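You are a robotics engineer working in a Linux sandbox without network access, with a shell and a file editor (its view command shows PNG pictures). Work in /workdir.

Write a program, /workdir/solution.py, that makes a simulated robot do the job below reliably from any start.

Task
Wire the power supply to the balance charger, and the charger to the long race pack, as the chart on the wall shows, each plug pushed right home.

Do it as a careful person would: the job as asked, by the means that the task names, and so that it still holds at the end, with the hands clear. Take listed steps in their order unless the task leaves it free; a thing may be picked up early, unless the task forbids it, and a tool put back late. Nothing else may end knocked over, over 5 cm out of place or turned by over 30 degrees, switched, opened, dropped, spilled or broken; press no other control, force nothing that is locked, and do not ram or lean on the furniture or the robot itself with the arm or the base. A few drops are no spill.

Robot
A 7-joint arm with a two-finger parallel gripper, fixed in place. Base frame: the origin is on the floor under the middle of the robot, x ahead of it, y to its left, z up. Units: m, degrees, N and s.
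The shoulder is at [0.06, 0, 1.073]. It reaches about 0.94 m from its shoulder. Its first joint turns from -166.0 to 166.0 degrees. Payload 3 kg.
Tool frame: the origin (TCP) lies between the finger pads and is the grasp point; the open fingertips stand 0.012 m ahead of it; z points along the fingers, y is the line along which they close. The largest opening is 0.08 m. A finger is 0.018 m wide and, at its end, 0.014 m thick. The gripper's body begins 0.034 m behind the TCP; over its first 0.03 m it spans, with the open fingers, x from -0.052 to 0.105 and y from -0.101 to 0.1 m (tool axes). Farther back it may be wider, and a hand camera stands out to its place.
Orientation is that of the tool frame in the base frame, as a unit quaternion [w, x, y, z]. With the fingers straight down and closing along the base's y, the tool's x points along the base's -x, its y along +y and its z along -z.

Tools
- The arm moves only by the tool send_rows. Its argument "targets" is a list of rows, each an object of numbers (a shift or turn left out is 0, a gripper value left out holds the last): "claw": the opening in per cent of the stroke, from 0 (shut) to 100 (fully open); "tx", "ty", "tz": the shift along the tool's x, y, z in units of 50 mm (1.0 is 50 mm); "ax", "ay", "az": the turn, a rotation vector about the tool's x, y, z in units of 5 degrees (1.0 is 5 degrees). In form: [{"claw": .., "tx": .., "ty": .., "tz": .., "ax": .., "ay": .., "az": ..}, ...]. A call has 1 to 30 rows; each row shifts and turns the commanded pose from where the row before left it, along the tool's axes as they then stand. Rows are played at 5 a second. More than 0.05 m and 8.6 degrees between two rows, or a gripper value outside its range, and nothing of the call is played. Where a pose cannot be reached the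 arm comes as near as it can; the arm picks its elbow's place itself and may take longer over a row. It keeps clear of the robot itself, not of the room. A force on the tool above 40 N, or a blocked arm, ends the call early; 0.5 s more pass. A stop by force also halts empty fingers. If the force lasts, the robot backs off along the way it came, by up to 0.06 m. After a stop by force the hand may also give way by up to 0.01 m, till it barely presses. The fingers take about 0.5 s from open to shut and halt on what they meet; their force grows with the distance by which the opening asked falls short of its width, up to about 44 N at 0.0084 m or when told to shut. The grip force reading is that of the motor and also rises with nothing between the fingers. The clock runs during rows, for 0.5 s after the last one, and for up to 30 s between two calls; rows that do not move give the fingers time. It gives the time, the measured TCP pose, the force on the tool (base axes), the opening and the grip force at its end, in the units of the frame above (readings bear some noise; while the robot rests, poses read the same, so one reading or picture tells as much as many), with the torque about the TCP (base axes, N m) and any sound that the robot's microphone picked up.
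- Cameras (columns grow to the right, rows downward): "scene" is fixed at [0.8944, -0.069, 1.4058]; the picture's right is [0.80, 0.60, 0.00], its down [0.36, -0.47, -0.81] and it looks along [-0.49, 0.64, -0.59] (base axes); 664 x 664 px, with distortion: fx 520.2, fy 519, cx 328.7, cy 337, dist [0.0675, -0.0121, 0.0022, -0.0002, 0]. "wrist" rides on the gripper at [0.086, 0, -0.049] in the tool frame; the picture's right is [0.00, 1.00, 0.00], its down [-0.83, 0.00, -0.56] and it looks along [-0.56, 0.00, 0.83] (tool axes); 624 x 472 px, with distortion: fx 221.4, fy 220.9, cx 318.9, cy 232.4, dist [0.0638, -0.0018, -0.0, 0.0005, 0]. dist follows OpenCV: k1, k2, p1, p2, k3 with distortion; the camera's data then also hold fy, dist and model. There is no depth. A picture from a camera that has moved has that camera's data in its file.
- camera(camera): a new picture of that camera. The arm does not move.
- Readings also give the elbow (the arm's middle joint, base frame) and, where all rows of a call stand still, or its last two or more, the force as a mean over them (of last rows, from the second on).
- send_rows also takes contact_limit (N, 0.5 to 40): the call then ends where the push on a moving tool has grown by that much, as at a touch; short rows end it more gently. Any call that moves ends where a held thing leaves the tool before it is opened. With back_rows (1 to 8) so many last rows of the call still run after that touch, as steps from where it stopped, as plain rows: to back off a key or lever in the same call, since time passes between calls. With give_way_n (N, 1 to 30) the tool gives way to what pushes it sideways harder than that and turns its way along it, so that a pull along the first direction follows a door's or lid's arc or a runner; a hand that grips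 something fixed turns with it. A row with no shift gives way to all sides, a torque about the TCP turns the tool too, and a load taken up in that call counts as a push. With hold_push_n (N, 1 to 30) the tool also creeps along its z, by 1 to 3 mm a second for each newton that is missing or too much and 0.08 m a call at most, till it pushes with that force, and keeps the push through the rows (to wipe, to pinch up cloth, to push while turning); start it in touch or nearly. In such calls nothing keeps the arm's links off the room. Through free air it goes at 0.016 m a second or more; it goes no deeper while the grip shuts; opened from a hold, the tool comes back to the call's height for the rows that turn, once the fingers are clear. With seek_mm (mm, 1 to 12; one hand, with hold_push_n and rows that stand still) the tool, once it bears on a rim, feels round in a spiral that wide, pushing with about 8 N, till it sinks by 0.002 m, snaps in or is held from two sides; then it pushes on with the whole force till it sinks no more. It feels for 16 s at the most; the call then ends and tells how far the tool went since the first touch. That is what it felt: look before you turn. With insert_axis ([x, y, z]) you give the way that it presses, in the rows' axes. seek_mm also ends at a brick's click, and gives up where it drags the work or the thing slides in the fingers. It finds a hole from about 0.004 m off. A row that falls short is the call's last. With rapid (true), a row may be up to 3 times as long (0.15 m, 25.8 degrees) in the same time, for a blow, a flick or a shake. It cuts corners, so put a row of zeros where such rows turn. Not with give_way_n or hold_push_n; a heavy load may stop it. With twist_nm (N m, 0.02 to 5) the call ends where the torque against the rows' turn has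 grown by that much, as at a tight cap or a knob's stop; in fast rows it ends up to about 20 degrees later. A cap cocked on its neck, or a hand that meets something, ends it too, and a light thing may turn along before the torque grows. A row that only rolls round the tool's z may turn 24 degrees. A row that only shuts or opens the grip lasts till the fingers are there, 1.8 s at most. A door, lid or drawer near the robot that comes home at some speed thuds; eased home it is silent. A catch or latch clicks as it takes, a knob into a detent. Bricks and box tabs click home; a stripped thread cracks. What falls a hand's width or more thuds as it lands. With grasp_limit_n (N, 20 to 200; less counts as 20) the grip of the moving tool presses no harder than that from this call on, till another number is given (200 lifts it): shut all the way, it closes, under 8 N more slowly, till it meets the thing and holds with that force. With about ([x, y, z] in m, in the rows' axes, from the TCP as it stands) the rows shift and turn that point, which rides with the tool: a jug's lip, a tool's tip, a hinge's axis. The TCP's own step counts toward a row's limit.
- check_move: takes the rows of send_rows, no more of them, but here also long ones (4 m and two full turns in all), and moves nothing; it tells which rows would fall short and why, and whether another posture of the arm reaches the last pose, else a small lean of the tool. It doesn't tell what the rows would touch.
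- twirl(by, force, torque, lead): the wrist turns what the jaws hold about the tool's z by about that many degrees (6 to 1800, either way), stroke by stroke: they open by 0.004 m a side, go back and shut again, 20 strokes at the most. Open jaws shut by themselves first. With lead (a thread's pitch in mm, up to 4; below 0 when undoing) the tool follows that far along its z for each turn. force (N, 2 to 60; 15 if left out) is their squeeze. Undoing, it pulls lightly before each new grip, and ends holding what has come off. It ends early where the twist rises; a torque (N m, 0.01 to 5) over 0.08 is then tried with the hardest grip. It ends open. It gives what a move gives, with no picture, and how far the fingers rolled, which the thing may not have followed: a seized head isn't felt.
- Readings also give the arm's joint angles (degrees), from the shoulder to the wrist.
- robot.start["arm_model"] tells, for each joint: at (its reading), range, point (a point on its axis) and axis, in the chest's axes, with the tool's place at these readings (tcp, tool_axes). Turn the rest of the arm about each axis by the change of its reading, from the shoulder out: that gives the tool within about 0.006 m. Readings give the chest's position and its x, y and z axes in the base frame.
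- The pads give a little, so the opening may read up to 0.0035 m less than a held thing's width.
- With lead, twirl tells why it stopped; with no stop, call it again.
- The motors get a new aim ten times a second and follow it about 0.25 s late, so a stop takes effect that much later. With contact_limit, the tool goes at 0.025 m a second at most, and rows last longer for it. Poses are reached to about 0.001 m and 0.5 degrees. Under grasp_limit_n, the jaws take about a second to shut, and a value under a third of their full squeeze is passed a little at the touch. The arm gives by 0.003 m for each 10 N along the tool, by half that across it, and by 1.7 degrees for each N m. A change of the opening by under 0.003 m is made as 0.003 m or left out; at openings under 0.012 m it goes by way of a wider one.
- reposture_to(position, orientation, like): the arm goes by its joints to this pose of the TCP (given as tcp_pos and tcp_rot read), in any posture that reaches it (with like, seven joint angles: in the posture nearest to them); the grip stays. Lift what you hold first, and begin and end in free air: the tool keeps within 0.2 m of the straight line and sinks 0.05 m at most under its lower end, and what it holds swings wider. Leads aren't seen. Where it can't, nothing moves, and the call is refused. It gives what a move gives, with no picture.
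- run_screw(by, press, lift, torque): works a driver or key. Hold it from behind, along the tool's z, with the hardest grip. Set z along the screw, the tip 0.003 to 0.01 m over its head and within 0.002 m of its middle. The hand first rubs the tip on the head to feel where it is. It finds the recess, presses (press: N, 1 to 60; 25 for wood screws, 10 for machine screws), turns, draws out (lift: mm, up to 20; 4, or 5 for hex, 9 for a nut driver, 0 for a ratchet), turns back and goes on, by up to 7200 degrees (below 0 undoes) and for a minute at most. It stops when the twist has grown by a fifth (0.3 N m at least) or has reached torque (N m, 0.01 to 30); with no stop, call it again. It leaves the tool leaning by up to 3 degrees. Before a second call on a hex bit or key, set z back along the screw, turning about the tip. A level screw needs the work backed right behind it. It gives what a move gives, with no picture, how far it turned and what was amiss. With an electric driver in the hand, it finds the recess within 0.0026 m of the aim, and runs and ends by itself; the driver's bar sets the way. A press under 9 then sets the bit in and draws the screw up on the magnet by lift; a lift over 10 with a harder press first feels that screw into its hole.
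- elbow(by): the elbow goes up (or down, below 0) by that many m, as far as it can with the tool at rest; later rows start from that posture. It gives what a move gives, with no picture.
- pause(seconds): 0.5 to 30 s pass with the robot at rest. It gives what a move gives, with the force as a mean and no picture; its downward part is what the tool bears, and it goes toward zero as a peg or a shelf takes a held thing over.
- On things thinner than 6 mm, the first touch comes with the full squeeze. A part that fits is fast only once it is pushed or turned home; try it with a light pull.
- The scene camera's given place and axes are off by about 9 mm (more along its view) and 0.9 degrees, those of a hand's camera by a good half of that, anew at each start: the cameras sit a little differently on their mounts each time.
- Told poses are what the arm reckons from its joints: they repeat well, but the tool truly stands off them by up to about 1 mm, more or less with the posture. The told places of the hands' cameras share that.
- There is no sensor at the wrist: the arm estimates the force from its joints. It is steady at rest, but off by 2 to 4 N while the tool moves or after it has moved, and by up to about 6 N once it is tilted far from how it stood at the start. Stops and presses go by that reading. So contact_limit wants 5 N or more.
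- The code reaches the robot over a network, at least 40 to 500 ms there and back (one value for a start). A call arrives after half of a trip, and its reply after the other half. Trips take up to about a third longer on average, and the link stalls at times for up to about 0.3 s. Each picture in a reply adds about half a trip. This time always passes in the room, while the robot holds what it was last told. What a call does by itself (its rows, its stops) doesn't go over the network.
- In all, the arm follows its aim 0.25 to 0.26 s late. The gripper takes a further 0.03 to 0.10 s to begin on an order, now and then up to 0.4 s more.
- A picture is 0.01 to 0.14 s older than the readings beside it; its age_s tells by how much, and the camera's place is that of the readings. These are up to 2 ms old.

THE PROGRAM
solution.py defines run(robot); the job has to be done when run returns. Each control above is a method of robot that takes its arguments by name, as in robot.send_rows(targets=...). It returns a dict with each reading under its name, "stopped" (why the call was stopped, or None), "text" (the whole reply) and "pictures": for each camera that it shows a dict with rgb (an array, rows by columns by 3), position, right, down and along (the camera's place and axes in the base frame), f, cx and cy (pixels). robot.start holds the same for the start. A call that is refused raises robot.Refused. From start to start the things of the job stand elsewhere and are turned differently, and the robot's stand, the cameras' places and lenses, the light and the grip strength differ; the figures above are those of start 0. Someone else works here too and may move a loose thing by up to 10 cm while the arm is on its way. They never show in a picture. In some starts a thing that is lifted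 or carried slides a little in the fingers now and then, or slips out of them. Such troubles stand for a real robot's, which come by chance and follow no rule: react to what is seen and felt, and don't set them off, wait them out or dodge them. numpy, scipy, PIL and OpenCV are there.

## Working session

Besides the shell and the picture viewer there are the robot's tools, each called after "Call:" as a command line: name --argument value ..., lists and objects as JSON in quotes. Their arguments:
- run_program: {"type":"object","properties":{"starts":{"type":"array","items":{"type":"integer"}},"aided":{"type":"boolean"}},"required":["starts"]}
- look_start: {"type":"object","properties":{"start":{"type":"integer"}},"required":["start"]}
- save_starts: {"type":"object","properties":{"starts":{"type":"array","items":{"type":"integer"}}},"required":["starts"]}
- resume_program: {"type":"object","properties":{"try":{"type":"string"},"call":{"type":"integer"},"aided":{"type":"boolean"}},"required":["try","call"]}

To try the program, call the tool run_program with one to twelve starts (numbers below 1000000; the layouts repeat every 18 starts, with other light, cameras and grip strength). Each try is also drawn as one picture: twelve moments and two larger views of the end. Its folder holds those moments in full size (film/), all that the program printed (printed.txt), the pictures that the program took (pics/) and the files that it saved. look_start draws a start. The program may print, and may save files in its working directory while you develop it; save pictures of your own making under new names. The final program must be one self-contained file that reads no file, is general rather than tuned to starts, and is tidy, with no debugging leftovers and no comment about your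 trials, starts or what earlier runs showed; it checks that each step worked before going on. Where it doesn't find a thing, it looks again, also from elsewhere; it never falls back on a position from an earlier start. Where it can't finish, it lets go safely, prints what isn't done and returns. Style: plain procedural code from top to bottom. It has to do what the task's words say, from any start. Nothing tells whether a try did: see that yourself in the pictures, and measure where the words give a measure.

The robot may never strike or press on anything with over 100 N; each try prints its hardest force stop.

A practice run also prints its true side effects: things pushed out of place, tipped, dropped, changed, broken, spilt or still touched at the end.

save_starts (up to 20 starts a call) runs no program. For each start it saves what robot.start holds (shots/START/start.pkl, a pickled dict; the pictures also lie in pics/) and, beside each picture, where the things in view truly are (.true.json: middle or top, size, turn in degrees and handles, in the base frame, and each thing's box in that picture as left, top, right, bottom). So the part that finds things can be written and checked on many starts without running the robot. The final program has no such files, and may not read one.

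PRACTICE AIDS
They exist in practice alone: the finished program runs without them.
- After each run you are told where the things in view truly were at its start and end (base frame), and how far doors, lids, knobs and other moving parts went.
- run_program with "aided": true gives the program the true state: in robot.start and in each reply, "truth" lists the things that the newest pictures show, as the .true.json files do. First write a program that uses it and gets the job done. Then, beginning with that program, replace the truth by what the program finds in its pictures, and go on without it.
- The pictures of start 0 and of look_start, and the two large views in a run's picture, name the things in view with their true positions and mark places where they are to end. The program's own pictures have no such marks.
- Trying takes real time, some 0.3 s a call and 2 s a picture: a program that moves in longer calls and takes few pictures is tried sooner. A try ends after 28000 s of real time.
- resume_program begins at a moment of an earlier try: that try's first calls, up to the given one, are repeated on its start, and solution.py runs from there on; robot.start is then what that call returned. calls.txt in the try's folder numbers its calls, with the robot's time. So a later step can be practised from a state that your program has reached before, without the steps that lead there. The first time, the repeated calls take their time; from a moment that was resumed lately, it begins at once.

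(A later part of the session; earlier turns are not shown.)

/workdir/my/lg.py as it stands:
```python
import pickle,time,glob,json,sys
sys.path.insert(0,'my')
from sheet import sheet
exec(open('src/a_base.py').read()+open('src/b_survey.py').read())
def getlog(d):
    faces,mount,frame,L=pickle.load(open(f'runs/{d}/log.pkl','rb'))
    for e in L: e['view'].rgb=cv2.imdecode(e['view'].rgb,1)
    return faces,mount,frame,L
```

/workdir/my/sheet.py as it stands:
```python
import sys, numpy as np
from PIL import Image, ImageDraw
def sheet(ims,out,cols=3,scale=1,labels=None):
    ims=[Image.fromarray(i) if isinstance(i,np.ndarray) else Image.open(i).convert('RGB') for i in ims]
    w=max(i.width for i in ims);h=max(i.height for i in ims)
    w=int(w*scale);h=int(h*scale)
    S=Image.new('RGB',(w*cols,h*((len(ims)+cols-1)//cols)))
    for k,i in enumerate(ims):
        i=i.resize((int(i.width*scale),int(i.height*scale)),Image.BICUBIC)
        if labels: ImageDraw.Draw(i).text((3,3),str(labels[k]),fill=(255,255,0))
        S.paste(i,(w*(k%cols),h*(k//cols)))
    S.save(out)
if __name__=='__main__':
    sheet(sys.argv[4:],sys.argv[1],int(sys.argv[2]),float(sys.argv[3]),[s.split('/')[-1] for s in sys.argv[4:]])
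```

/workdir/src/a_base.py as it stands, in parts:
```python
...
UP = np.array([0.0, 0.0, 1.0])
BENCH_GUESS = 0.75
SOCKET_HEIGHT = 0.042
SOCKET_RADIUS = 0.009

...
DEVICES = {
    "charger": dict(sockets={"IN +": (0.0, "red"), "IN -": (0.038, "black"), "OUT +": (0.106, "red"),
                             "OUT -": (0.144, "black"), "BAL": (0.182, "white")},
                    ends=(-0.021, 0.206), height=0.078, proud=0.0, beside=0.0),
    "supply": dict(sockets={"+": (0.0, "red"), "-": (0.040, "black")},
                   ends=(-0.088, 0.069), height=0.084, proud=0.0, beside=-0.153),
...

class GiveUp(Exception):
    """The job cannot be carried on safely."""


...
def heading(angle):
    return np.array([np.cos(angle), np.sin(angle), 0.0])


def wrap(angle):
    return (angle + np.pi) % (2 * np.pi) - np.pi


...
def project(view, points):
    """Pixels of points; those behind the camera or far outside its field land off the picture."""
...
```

View /workdir/my/z.png

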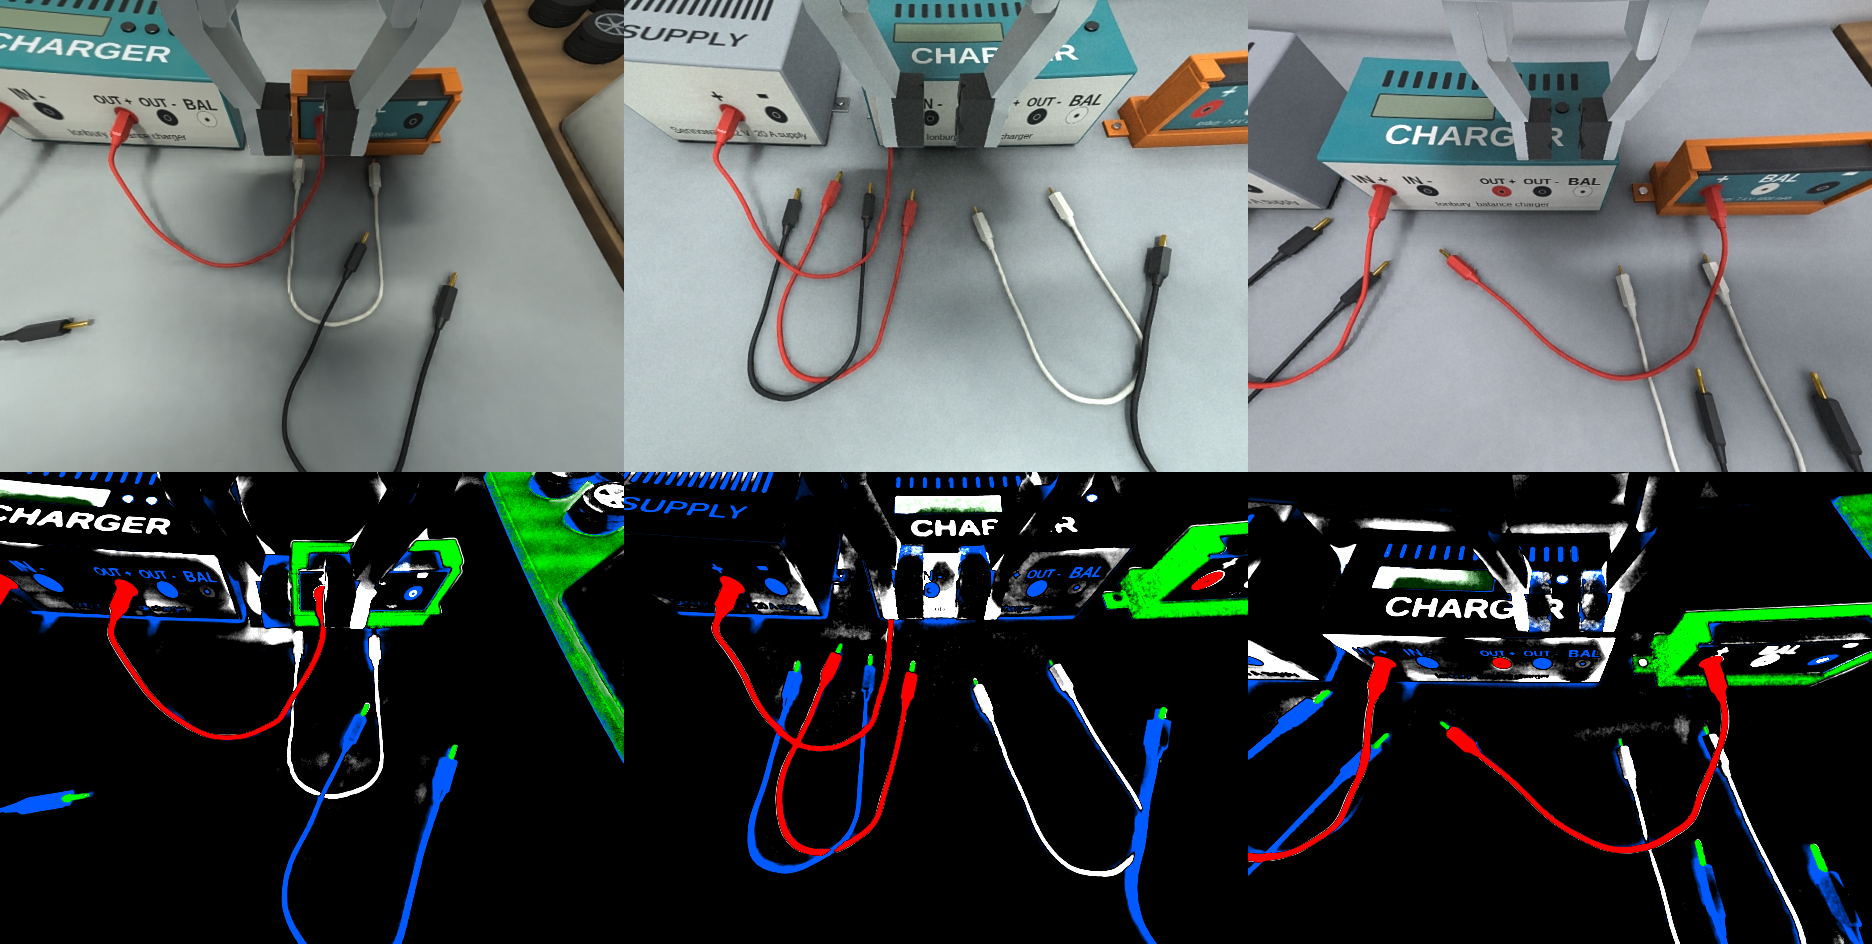

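```bash
cd /workdir; python3 - <<'E'
s=open('src/a_base.py').read()
s=s.replace('''

class GiveUp''','''
# The leads. A plug's pose is (x, y, z of its nose, where the pin begins; yaw; pitch).
COLOURS = ("red", "black", "white")
PIN_LENGTH = {"red": 0.015, "black": 0.015, "white": 0.009}
PLUG_COUNT = {"red": 4, "black": 4, "white": 2}
PLUG_LENGTH = 0.036
PLUG_AXIS = 0.0055
CABLE_LENGTH = 0.31
CABLE_STEP = 0.007

# The map of the bench, in the bench's frame.
MAP_CORNER = np.array([-0.38, -0.62, -0.005])
MAP_CELL = np.array([0.0015, 0.0015, 0.0035])
MAP_SHAPE = (310, 700, 24)


class GiveUp''')
open('src/a_base.py','w').write(s)
E
cat > src/c_map.py <<'E'


# ---------------------------------------------------------------- mapping the leads

def ramp(value, low, high):
    return np.clip((value - low) / (high - low), 0, 1)


def hand_mask(view, tool, opening):
    """1 where the hand hides the picture."""
    mask = np.zeros(view.rgb.shape[:2], np.uint8)
    half = opening / 2
    outlines = [[(x, y, z) for x in (-0.011, 0.011) for y, z in
                 ((half + 0.016, 0.014), (-half - 0.016, 0.014), (half + 0.034, -0.036), (-half - 0.034, -0.036))],
                [(x, y, -0.032) for x in (-0.036, 0.034) for y in np.linspace(-0.11, 0.11, 9)]]
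    for outline in outlines:
        pixels = project(view, tool[0] + np.array(outline) @ tool[1].T)
        cv2.fillConvexPoly(mask, cv2.convexHull(np.vstack([pixels, pixels + (0, 400)]).astype(np.int32)), 1)
    return mask


def colour_scores(view, window):
    """Per pixel, how much it looks like red, black or white lead, or like a pin, against its surroundings."""
    rgb = cv2.GaussianBlur(view.rgb, (0, 0), 0.5)
    around = cv2.medianBlur(rgb, window) + np.float32(6)
    grey = np.median(around[::4, ::4][:len(around) // 8].reshape(-1, 3), axis=0)
    lift = np.log((rgb + np.float32(6)) / around)
    red, green, blue = np.moveaxis(np.log(rgb * (grey.mean() / grey) + 20), -1, 0)
    redness, yellowness = red - green, green - blue
    plain = ramp(np.maximum(redness, yellowness), 0.3, 0.18)
    return np.dstack([ramp(redness - 1.2 * np.maximum(yellowness, 0), 0.2, 0.5),
                      ramp(-lift[..., 1], 0.25, 0.75) * plain,
                      ramp(lift[..., 0] + 0.5 * (lift[..., 0] - lift[..., 2]), 0.06, 0.2) * plain,
                      ramp(yellowness, 0.1, 0.32) * ramp(redness - yellowness, 0.1, -0.1)]).astype(np.float32)


def build_map(job, views):
    """For every cell above the bench, how well all views agree on each colour of lead, and on a pin."""
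    columns, rows, layers = MAP_SHAPE
    total = np.full((layers, rows, columns, 4), 0.3 * np.log(0.2), np.float32)
    weight = np.full_like(total, 0.3)
    x, y = (MAP_CORNER[i] + MAP_CELL[i] * np.arange(MAP_SHAPE[i], dtype=np.float32) for i in (0, 1))
    for view in views:
        scores = colour_scores(view, 2 * int(4.5 / view.position[2]) + 1)
        hidden = np.dstack([np.delete(scores[..., :3], i, -1).max(-1) for i in range(3)] + [0 * view.hidden])
        trust = ((1 - 0.8 * hidden) * (1 - view.hidden[..., None])).astype(np.float32)
        matrix = np.array([[view.focal[0], 0, view.centre[0]], [0, view.focal[1], view.centre[1]], [0, 0, 1]])
        images = [cv2.undistort(image, matrix, view.dist) for image in (trust * np.log(0.06 + scores), trust)]
        near = np.minimum(1, 0.07 / ((x - view.position[0]) ** 2 + (y[:, None] - view.position[1]) ** 2
                                     + view.position[2] ** 2))[..., None].astype(np.float32) ** 2
        for k in range(layers):
            corner = MAP_CORNER + k * MAP_CELL[2] * UP - view.position
            warp = matrix @ view.axes.T @ np.column_stack([np.diag(MAP_CELL)[:, :2], corner])
            for target, image in zip((total, weight), images):
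                target[k] += near * cv2.warpPerspective(image, warp, (columns, rows),
                                                        flags=cv2.INTER_LINEAR | cv2.WARP_INVERSE_MAP)
    volume = np.exp(total / weight)
    for front, right, left, _ in device_boxes(job):
        volume[:, np.searchsorted(y, right):np.searchsorted(y, left), np.searchsorted(x, front):] = 0
    return dict(zip(COLOURS + ("pin",), np.ascontiguousarray(volume.transpose(3, 2, 1, 0))))


def device_boxes(job):
    """Each housing as (x of its front, y of its right end, y of its left end, height)."""
    return [(job.faces[name][0] - device["proud"], job.faces[name][1] - device["ends"][1],
             job.faces[name][1] - device["ends"][0], device["height"]) for name, device in DEVICES.items()]


def map_values(volume, points):
    cells = np.moveaxis((points - MAP_CORNER) / MAP_CELL, -1, 0)
    return ndimage.map_coordinates(volume, cells, order=1, cval=0.15)


def pointing(yaw, pitch):
    return np.stack([np.cos(yaw) * np.cos(pitch), np.sin(yaw) * np.cos(pitch), np.sin(pitch)], -1)


def plug_points(poses, along, across):
    """Points of a lattice, given in mm, on each of the plug poses."""
    along, across = (0.001 * grid.reshape(-1, 1) for grid in np.meshgrid(along, across))
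    yaw, pitch = poses[..., 3, None], poses[..., 4, None]
    return poses[..., None, :3] + along * pointing(yaw, pitch) + across * pointing(yaw + np.pi / 2, 0 * yaw)


def plug_score(volumes, colour, poses):
    """About 1 where a pose fits the body, the pin and the first bit of cable of a loose plug."""
    def mean(name, along, across):
        return map_values(volumes[name], plug_points(poses, along, across)).mean(-1)

    pin = np.linspace(2, 1000 * PIN_LENGTH[colour] - 2, 5)
    body = np.linspace(-25, -1.5, 7)
    return (0.5 * (mean(colour, body, [-4, 0, 4]) - 0.7 * mean(colour, body[1:], [-9, 9]))
            + 0.15 * (mean(colour, [-1.5], [-3, 0, 3]) - mean(colour, [2.5, 5], [-3, 0, 3]))
            + 0.15 * (mean(colour, [-32, -36, -40], [0]) - mean(colour, [-36, -40], [-7, 7]))
            + 0.3 * (mean("pin", pin, [0]) - mean("pin", pin, [-5, 5]))
            - 2.0 * abs(poses[..., 2] - PLUG_AXIS) - 0.15 * abs(poses[..., 4]))


def fit_plug(volumes, colour, pose):
    steps = np.stack(np.meshgrid(*[[0, -1, 1]] * 5), -1).reshape(-1, 5) * (0.002, 0.002, 0.002, 0.08, 0.08)
    for scale in (1, 1, 0.7, 0.5, 0.35, 0.25, 0.15):
        poses = pose + scale * steps
        scores = plug_score(volumes, colour, poses)
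        pose = poses[scores.argmax()]
    return pose, scores.max()


def find_plugs(volumes, colour):
    """Poses and scores of what may be loose plugs, the best first."""
    thick = ndimage.uniform_filter(volumes[colour], (7, 7, 1)) - 0.003 * abs(np.arange(MAP_SHAPE[2]) - 3)
    best = thick.max(2)
    cells = np.argwhere((best > 0.45) & (best == ndimage.maximum_filter(best, 9)))
    cells = cells[np.argsort(-best[tuple(cells.T)])[:80]]
    yaw, ahead = (grid.ravel() for grid in np.meshgrid(np.radians(np.arange(0, 360, 10)), np.arange(3, 28, 4) / 1000))
    guesses = []
    for i, j in cells:
        middle = MAP_CORNER + MAP_CELL * (i, j, thick[i, j].argmax())
        middle[2] = PLUG_AXIS if middle[2] < 0.012 else middle[2]
        poses = np.column_stack([middle + ahead[:, None] * pointing(yaw, 0 * yaw), yaw, 0 * yaw])
        scores = plug_score(volumes, colour, poses)
        guesses.append((poses[scores.argmax()], scores.max()))
    fits = [fit_plug(volumes, colour, pose) for pose, _ in sorted(guesses, key=lambda guess: -guess[1])[:16]]
    plugs = []
    for pose, score in sorted(fits, key=lambda fit: -fit[1]):
        middles = [plug_points(other, [-15], [0])[0] for other in [pose] + [plug[0] for plug in plugs]]
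        if all(np.linalg.norm(middles[0] - other) > 0.011 for other in middles[1:]):
            plugs.append((pose, score))
    return plugs
E
cat > my/t_map.py <<'E'
exec(open('my/lg.py').read()+open('src/c_map.py').read())
def maps(d):
    faces,mount,frame,L=getlog(d); job=SimpleNamespace(faces=faces)
    tags=[]
    for e in L:
        if e['tag'].endswith('map') and e['tag'] not in tags: tags.append(e['tag'])
    for tag in tags:
        E=[e for e in L if e['tag']==tag]; T=[]
        for e in E:
            e['view'].hidden=hand_mask(e['view'],e['tool'],e['w'])
            for t in e['truth']:
                if not any(t[0]==q[0] and np.linalg.norm(t[1]-q[1])<0.004 for q in T): T.append(t)
        T=[(t[0],np.r_[t[1]+heading(t[2])*(0.0105 if t[0]=='white' else 0.0075),t[2],np.radians(90-t[3])]) for t in T]
        yield tag,job,[e['view'] for e in E],T
if __name__=='__main__':
  for d in sys.argv[1:]:
    for tag,job,V,T in maps(d):
        t0=time.time(); vol=build_map(job,V); t1=time.time(); out=[]
        for c in COLOURS:
            P=find_plugs(vol,c); tt=[t[1] for t in T if t[0]==c and t[1][2]<0.03]; used=set(); o=[]
            for t in tt:
                i=np.argmin([np.linalg.norm(p[:3]-t[:3]) for p,_ in P]); p,sc=P[i]; used.add(i); e=(p[:3]-t[:3])*1000
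                o.append((sc,e@heading(t[3]),e@heading(t[3]+np.pi/2),e[2],np.degrees(wrap(p[3]-t[3])),np.degrees(p[4]-t[4])))
            o=np.array(o).reshape(-1,6)
            if len(o): out.append('%s %.2f/%.2f al%.1f..%.1f l%.1f z%.1f y%.0f p%.0f'%(c[0],o[:,0].min(),max([s for i,(p,s) in enumerate(P) if i not in used],default=0),o[:,1].min(),o[:,1].max(),*abs(o[:,2:]).max(0)))
        print(d[9:],tag[:-3],' | '.join(out),'t%.0f+%.0f'%(t1-t0,time.time()-t1),flush=True)
E
python3 my/t_map.py 006_start0 006_start13 > my/o1.txt & python3 my/t_map.py 006_start15 006_start5 > my/o2.txt; wait; cat my/o1.txt my/o2.txt
```

```text
0 0 r 0.86/0.14 al-3.6..-2.0 l1.0 z0.3 y1 p0 | b 0.62/0.31 al-3.8..-2.0 l1.1 z1.3 y2 p2 | w 0.61/0.25 al-3.5..-2.0 l0.8 z0.3 y1 p0 t5+1
0 1 r 0.82/0.55 al-3.6..-0.7 l0.9 z0.3 y1 p0 | b 0.61/0.30 al-3.9..-1.9 l1.3 z1.3 y2 p2 | w 0.62/0.27 al-2.8..-2.0 l1.1 z0.3 y1 p0 t5+1
0 2 r 0.88/0.54 al-3.4..-3.2 l0.5 z0.3 y0 p0 | b 0.62/0.30 al-3.8..-2.7 l1.3 z1.3 y2 p2 | w 0.62/0.27 al-3.5..-2.2 l0.7 z0.3 y1 p0 t4+1
0 3 r 0.87/0.55 al-3.4..-3.3 l0.5 z0.3 y0 p0 | b 0.16/0.34 al-74.4..-0.9 l196.9 z1.3 y179 p2 | w 0.62/0.27 al-2.8..-1.9 l0.4 z0.3 y1 p0 t4+1
0 4 r 0.88/0.55 al-3.6..-3.1 l0.6 z0.3 y0 p0 | b 0.17/0.31 al-74.7..-0.7 l196.7 z1.3 y180 p2 | w 0.61/0.26 al-2.6..-1.9 l0.7 z0.3 y1 p0 t5+2
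0 5 r 0.87/0.54 al-3.4..-3.4 l1.6 z0.3 y0 p0 | b 0.33/0.34 al-5.8..-1.0 l1.6 z20.7 y1 p2 | w 0.50/0.25 al-3.5..-2.0 l0.7 z0.3 y1 p0 t4+1
0 6 b 0.20/0.35 al-2.3..34.2 l179.3 z1.3 y179 p2 | w 0.49/0.24 al-3.4..-2.6 l1.4 z3.1 y3 p0 t5+1
0 7 b 0.20/0.33 al-2.5..33.8 l180.0 z1.3 y175 p5 | w 0.50/0.26 al-2.8..-2.2 l0.8 z0.3 y1 p0 t5+1
0 8 b 0.20/0.34 al-2.3..34.1 l179.9 z1.3 y175 p5 | w 0.50/0.25 al-3.4..-2.3 l0.8 z0.3 y1 p0 t4+1
0 9 b 0.56/0.31 al-3.5..-2.2 l1.2 z1.3 y3 p2 | w 0.50/0.24 al-2.6..-2.5 l1.4 z3.1 y3 p0 t4+1
0 10 b 0.60/0.35 al-1.9..-1.7 l0.5 z1.3 y1 p2 | w 0.49/0.25 al-2.4..-2.0 l0.7 z0.3 y1 p0 t4+1
13 0 r 0.79/0.47 al-2.6..-1.9 l2.3 z0.3 y1 p0 | b 0.57/0.33 al-2.2..-1.5 l2.1 z0.3 y1 p1 | w 0.72/0.25 al-2.8..-2.4 l1.4 z0.3 y1 p0 t4+1
13 1 r 0.82/0.55 al-3.0..-1.5 l2.4 z0.3 y0 p0 | b 0.56/0.33 al-2.1..-1.4 l2.4 z0.3 y2 p1 | w 0.71/0.25 al-2.8..-1.9 l1.7 z0.3 y1 p0 t3+1
13 2 r 0.88/0.55 al-1.7..-1.6 l2.5 z0.3 y0 p0 | b 0.57/0.33 al-2.2..-1.4 l2.7 z0.9 y3 p4 | w 0.72/0.27 al-2.5..-2.3 l1.5 z0.3 y1 p0 t4+1
13 3 r 0.86/0.56 al-2.1..-1.9 l2.2 z0.3 y1 p0 | b 0.56/0.33 al-2.1..-0.6 l2.0 z3.7 y2 p1 | w 0.71/0.25 al-3.0..-2.3 l1.6 z0.3 y0 p0 t4+1
13 4 r 0.86/0.56 al-1.9..-1.9 l2.2 z0.3 y1 p0 | b 0.57/0.44 al-2.1..-1.2 l1.8 z1.2 y1 p4 | w 0.71/0.23 al-3.3..-2.1 l1.6 z0.3 y0 p0 t4+1
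13 5 r 0.87/0.56 al-2.1..-1.6 l2.4 z0.3 y0 p0 | b 0.56/0.43 al-2.2..-1.0 l1.8 z0.3 y1 p1 | w 0.71/0.21 al-3.3..-2.2 l1.5 z0.3 y1 p0 t4+2
15 0 r 0.83/0.29 al-0.4..1.1 l0.7 z0.2 y1 p0 | b 0.65/0.32 al-0.8..0.3 l1.0 z0.8 y1 p2 | w 0.68/0.30 al0.0..0.3 l1.3 z0.2 y1 p0 t6+1
15 1 r 0.82/0.55 al0.0..1.2 l1.5 z0.2 y1 p0 | b 0.64/0.31 al0.0..0.3 l0.6 z0.8 y2 p2 | w 0.69/0.28 al-0.2..0.1 l1.6 z0.2 y0 p0 t5+1
15 2 r 0.87/0.55 al0.5..1.3 l0.8 z0.2 y1 p0 | b 0.61/0.35 al0.1..0.7 l0.5 z0.8 y2 p2 | w 0.69/0.29 al0.1..0.7 l1.4 z0.2 y0 p0 t4+1
15 3 r 0.87/0.56 al0.5..0.9 l0.7 z0.2 y1 p0 | b 0.65/0.32 al-0.8..0.4 l0.9 z0.8 y0 p2 | w 0.70/0.31 al-0.1..0.4 l1.4 z0.2 y0 p0 t5+2
15 4 r 0.87/0.56 al0.8..1.2 l0.5 z0.2 y1 p0 | b 0.64/0.30 al-0.3..0.4 l0.9 z0.8 y0 p2 | w 0.70/0.32 al0.1..0.3 l1.3 z0.2 y0 p0 t5+1
15 5 r 0.85/0.56 al-0.8..-0.8 l1.0 z0.2 y0 p0 | b 0.64/0.32 al-0.1..0.7 l0.9 z0.8 y0 p2 | w 0.60/0.31 al-0.0..0.2 l1.6 z0.2 y0 p0 t5+1
15 6 r 0.85/0.56 al-0.8..-0.8 l1.1 z0.2 y0 p0 | b 0.65/0.32 al-0.1..0.9 l0.9 z0.8 y1 p2 | w 0.57/0.32 al0.1..0.5 l1.7 z0.2 y0 p0 t5+2
5 0 r 0.82/0.38 al-1.0..-0.3 l1.6 z0.4 y2 p0 | b 0.51/0.36 al-2.5..-0.5 l1.6 z1.0 y2 p3 | w 0.60/0.29 al-1.4..-1.3 l1.4 z0.4 y1 p0 t4+1
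5 1 r 0.79/0.55 al-1.7..-0.3 l1.2 z0.4 y0 p0 | b 0.50/0.37 al-1.9..-0.3 l2.0 z1.2 y2 p4 | w 0.58/0.29 al-1.1..-1.1 l2.3 z0.4 y1 p0 t4+1
5 2 r 0.90/0.55 al-0.6..-0.1 l1.4 z0.4 y0 p0 | b 0.52/0.37 al-2.1..-0.4 l1.8 z1.1 y2 p4 | w 0.61/0.30 al-1.1..-1.0 l1.6 z0.4 y1 p0 t4+1
5 3 r 0.90/0.54 al-0.5..-0.4 l1.5 z0.4 y0 p0 | b 0.50/0.49 al-2.0..-0.8 l1.8 z1.4 y2 p4 | w 0.64/0.31 al-1.5..-1.2 l1.3 z0.4 y1 p0 t4+1
5 4 r 0.89/0.54 al-0.6..-0.2 l1.5 z0.4 y0 p0 | b 0.50/0.50 al-2.1..-0.7 l1.7 z1.4 y2 p4 | w 0.64/0.30 al-1.3..-1.3 l1.6 z0.4 y1 p0 t4+1
```

```bash
cd /workdir; python3 - <<'E'
exec(open('my/t_map.py').read().split("if __name__")[0])
ims=[]
for tag,job,V,T in maps('006_start0'):
    if tag in('3map','6map'):
        vol=build_map(job,V); print([(t[0],(t[1]*[1000,1000,1000,57,57]).round()) for t in T if t[0]=='black'])
        for sl in (slice(3,4),slice(1,None)):
            o=sum(vol[c][:,:,sl].max(2)[...,None]*np.array(k) for c,k in (('red',[255,0,0]),('black',[0,90,255]),('white',[255,255,255]),('pin',[0,255,0])))
            ims.append(o.clip(0,255).astype(np.uint8)[::-1,::-1].copy())
sheet(ims,'my/z.png',2,1.3)
E
```

```text
[('black', array([-17., 110.,   6.,   3.,   0.])), ('black', array([-189.,  -91.,    6.,  -81.,    0.])), ('black', array([-116., -336.,    7.,  -29.,    2.])), ('black', array([-157., -410.,    6.,  -29.,    0.]))]
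[('black', array([-17., 110.,   6.,   3.,   0.])), ('black', array([-189.,  -91.,    6.,  -81.,    0.])), ('black', array([-116., -336.,    7.,  -29.,    2.])), ('black', array([-157., -410.,    6.,  -29.,    0.]))]
```

View /workdir/my/z.png

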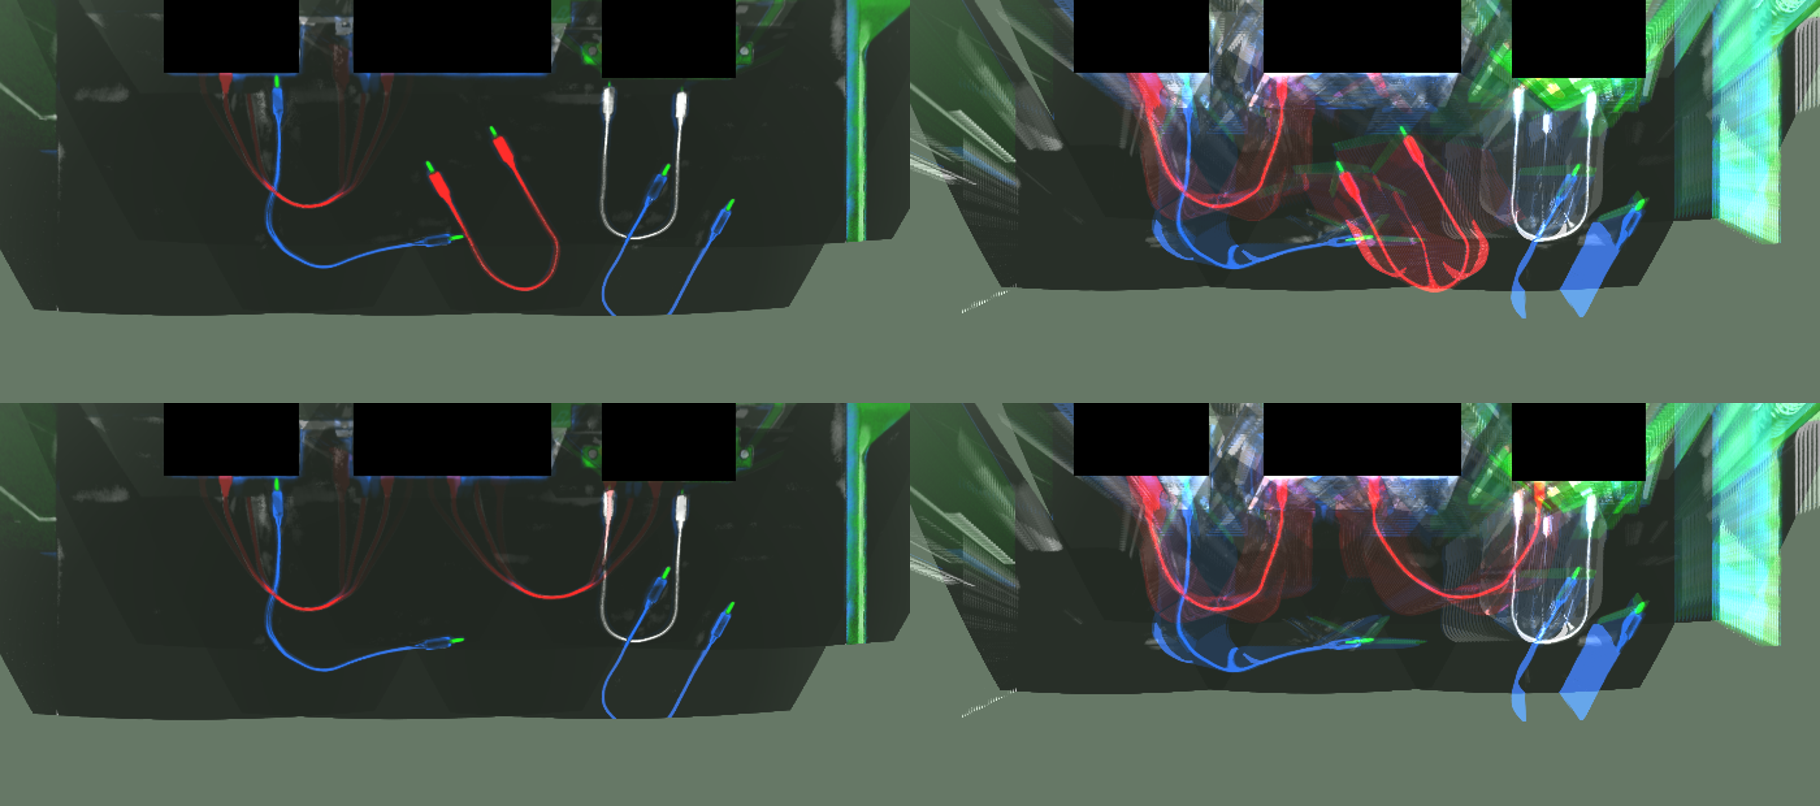

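```bash
cd /workdir; python3 - <<'E'
s=open('src/c_map.py').read()
a=s.index('def find_plugs')
s=s[:a]+'''def find_plugs(volumes, colour):
    """Poses and scores of what may be loose plugs, the best first."""
    yaw, ahead = (grid.ravel() for grid in np.meshgrid(np.radians(np.arange(0, 360, 10)), np.arange(3, 28, 4) / 1000))
    guesses = []
    for layer, count in ((3, 40), (5, 16), (7, 12), (9, 12), (11, 12)):
        thick = ndimage.uniform_filter(volumes[colour][..., layer], 7)
        thick[ndimage.maximum_filter(volumes["pin"][..., layer], 41) < 0.25] *= 0.7
        cells = np.argwhere((thick > 0.35) & (thick == ndimage.maximum_filter(thick, 9)))
        for i, j in cells[np.argsort(-thick[tuple(cells.T)])[:count]]:
            noses = MAP_CORNER + MAP_CELL * (i, j, layer) + ahead[:, None] * pointing(yaw, 0 * yaw)
            poses = np.column_stack([noses, yaw, 0 * yaw])
            scores = plug_score(volumes, colour, poses)
            guesses.append((poses[scores.argmax()], scores.max()))
    fits = [fit_plug(volumes, colour, pose) for pose, _ in sorted(guesses, key=lambda guess: -guess[1])[:24]]
    plugs = []
    for pose, score in sorted(fits, key=lambda fit: -fit[1]):
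        middles = [plug_points(other, [-15], [0])[0] for other in [pose] + [plug[0] for plug in plugs]]
        if all(np.linalg.norm(middles[0] - other) > 0.011 for other in middles[1:]):
            plugs.append((pose, score))
    return plugs


def trace_cable(volume, pose, others):
    """Follow the cable out of a plug by beam search. Gives (cost, points) of the best way to each other plug."""
    bend, dip = (grid.ravel() for grid in np.meshgrid(np.radians([0, -7, 7, -15, 15, -28, 28]),
                                                      np.radians([0, -10, 10])))
    rears = np.array([plug_points(other, [-1000 * PLUG_LENGTH], [0])[0] for other in others])
    points = plug_points(pose, [-1000 * PLUG_LENGTH], [0])
    yaw, pitch, cost = np.array([pose[3] + np.pi]), np.array([-pose[4]]), np.zeros(1)
    history = [(points, None)]
    ways = [(np.inf, None)] * len(others)
    for step in range(1, round(CABLE_LENGTH / CABLE_STEP) + 4):
        parent = np.repeat(np.arange(len(cost)), len(bend))
        yaw, pitch = (yaw[:, None] + bend).ravel(), np.clip(0.9 * pitch[:, None] + dip, -1.1, 1.1).ravel()
        points = points[parent] + CABLE_STEP * pointing(yaw, pitch)
        points[:, 2] = np.maximum(points[:, 2], np.where(points[:, 0] > -BENCH_DEPTH, 0.002, -0.005))
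        side = 0.006 * pointing(yaw + np.pi / 2, 0 * yaw)
        ridge = map_values(volume, points) - 0.25 * (map_values(volume, points + side) + map_values(volume, points - side))
        cost = (cost[:, None] + 1.5 * bend ** 2 + 2.0 * dip ** 2).ravel() + 1 - np.sqrt(np.clip(ridge, 0, 1)) \\
            + 2.0 * abs(points[:, 2])
        gaps = np.linalg.norm(points[:, None] - rears, axis=2)
        spare = CABLE_LENGTH - step * CABLE_STEP
        order = np.argsort(cost + 100 * np.maximum(gaps.min(1) - spare - 0.02, 0))[:6000]
        cells = np.round(np.column_stack([points[order] / (0.002, 0.002, 0.003), yaw[order] / 0.2]))
        keep = order[np.sort(np.unique(cells @ (1e9, 1e6, 1e3, 1), return_index=True)[1])[:700]]
        points, yaw, pitch, cost, gaps = points[keep], yaw[keep], pitch[keep], cost[keep], gaps[keep]
        history.append((points, parent[keep]))
        if abs(spare) > 0.025:
            continue
        for n, other in enumerate(others):
            totals = cost * CABLE_LENGTH / (step * CABLE_STEP) + (gaps[:, n] / 0.005) ** 2 \\
                + 2 * wrap(yaw - other[3]) ** 2 + (spare / 0.015) ** 2
            index, way = totals.argmin(), []
            if totals[index] < ways[n][0]:
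                for layer, parents in history[::-1]:
                    way.append(layer[index])
                    index = 0 if parents is None else parents[index]
                ways[n] = totals.min(), np.array(way[::-1])
    return ways
'''
s=s.replace('''    return np.dstack([ramp(redness - 1.2 * np.maximum(yellowness, 0), 0.2, 0.5),
                      ramp(-lift[..., 1], 0.25, 0.75) * plain,''','''    dark = ramp(-lift[..., 1], 0.25, 0.75)
    return np.dstack([ramp(redness - 1.2 * np.maximum(yellowness, 0), 0.2, 0.5),
                      np.minimum(ndimage.grey_closing(dark, 7), 3 * dark) * plain,''')
open('src/c_map.py','w').write(s)
s=open('src/a_base.py').read()
s=s.replace("BENCH_GUESS = 0.75\n","BENCH_GUESS = 0.75\nBENCH_DEPTH = 0.29\n")
open('src/a_base.py','w').write(s)
E
cat > my/t_tr.py <<'E'
exec(open('my/t_map.py').read().split("if __name__")[0])
def draw(vol,paths,plugs=()):
    o=sum(vol[c][:,:,2:4].max(2)[...,None]*np.array(k) for c,k in (('red',[255,0,0]),('black',[0,90,255]),('white',[255,255,255]),('pin',[0,255,0])))
    o=np.ascontiguousarray((o*0.7).clip(0,255).astype(np.uint8))
    px=lambda p:tuple(int(round(v)) for v in ((p[:3]-MAP_CORNER)/MAP_CELL)[1::-1])
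    for P in paths:
        for p in P: cv2.circle(o,px(p),1 if p[2]<0.008 else 2,(255,int(np.clip(255-p[2]*5000,0,255)),int(np.clip(p[2]*5000,0,255))),-1)
    for p in plugs: cv2.line(o,px(p),px(plug_points(p,[-36],[0])[0]),(0,255,255),1)
    return o[::-1,::-1].copy()
if __name__=='__main__':
  ims=[]
  for d,tg in (('0','8'),('0','10'),('13','3'),('15','6'),('5','4'),('7','5')):
    for tag,job,V,T in maps('006_start'+d):
        if tag!=tg+'map': continue
        vol=build_map(job,V); paths=[]; t0=time.time(); out=[]
        for c in COLOURS:
            E=[t[1] for t in T if t[0]==c]
            for i,e in enumerate(E):
                W=trace_cable(vol[c],e,E[:i]+E[i+1:]); W.sort(key=lambda w:w[0])
                if W[0][1] is None: out.append('none'); continue
                paths.append(W[0][1]); out.append('%s %.0f/%.0f n%d'%(c[0],W[0][0],min(W[1][0],99) if len(W)>1 else 0,len(W[0][1])))
        print(d,tag,' | '.join(out),'%.1f'%(time.time()-t0)); ims.append(draw(vol,paths,[t[1] for t in T]))
  sheet(ims,'my/z.png',2,1.3)
E
python3 my/t_tr.py
```

```text
0 8map r 10/99 n47 | r 11/99 n48 | r 10/99 n48 | r 9/99 n47 | b 8/99 n47 | b 8/99 n47 | b 15/99 n47 | b 23/99 n48 | w 12/0 n48 | w 13/0 n48 4.4
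0 10map r 10/99 n47 | r 10/99 n47 | r 16/99 n46 | r 16/99 n47 | b 12/99 n47 | b 12/99 n48 | b 16/99 n48 | b 23/99 n48 | w 12/0 n48 | w 12/0 n48 4.2
13 3map r 9/26 n47 | r 9/10 n46 | r 8/99 n48 | r 8/99 n48 | b 10/99 n48 | b 10/99 n48 | b 18/99 n48 | b 21/99 n48 | w 12/0 n48 | w 12/0 n48 4.1
15 6map r 9/99 n47 | r 8/99 n47 | r 7/99 n47 | r 7/99 n47 | b 8/99 n47 | b 8/99 n47 | b 22/99 n48 | b 23/99 n48 | w 11/0 n47 | w 11/0 n47 4.0
5 4map r 10/99 n47 | r 9/99 n47 | r 7/99 n47 | r 8/99 n47 | b 10/99 n47 | b 10/99 n47 | b 19/99 n46 | b 20/99 n48 | w 12/0 n47 | w 12/0 n47 4.0
7 5map r 9/99 n47 | r 9/99 n47 | r 7/99 n47 | r 7/99 n47 | b 10/99 n47 | b 9/99 n47 | b 20/99 n48 | b 18/99 n46 | w 9/0 n47 | w 9/0 n47 4.1
```

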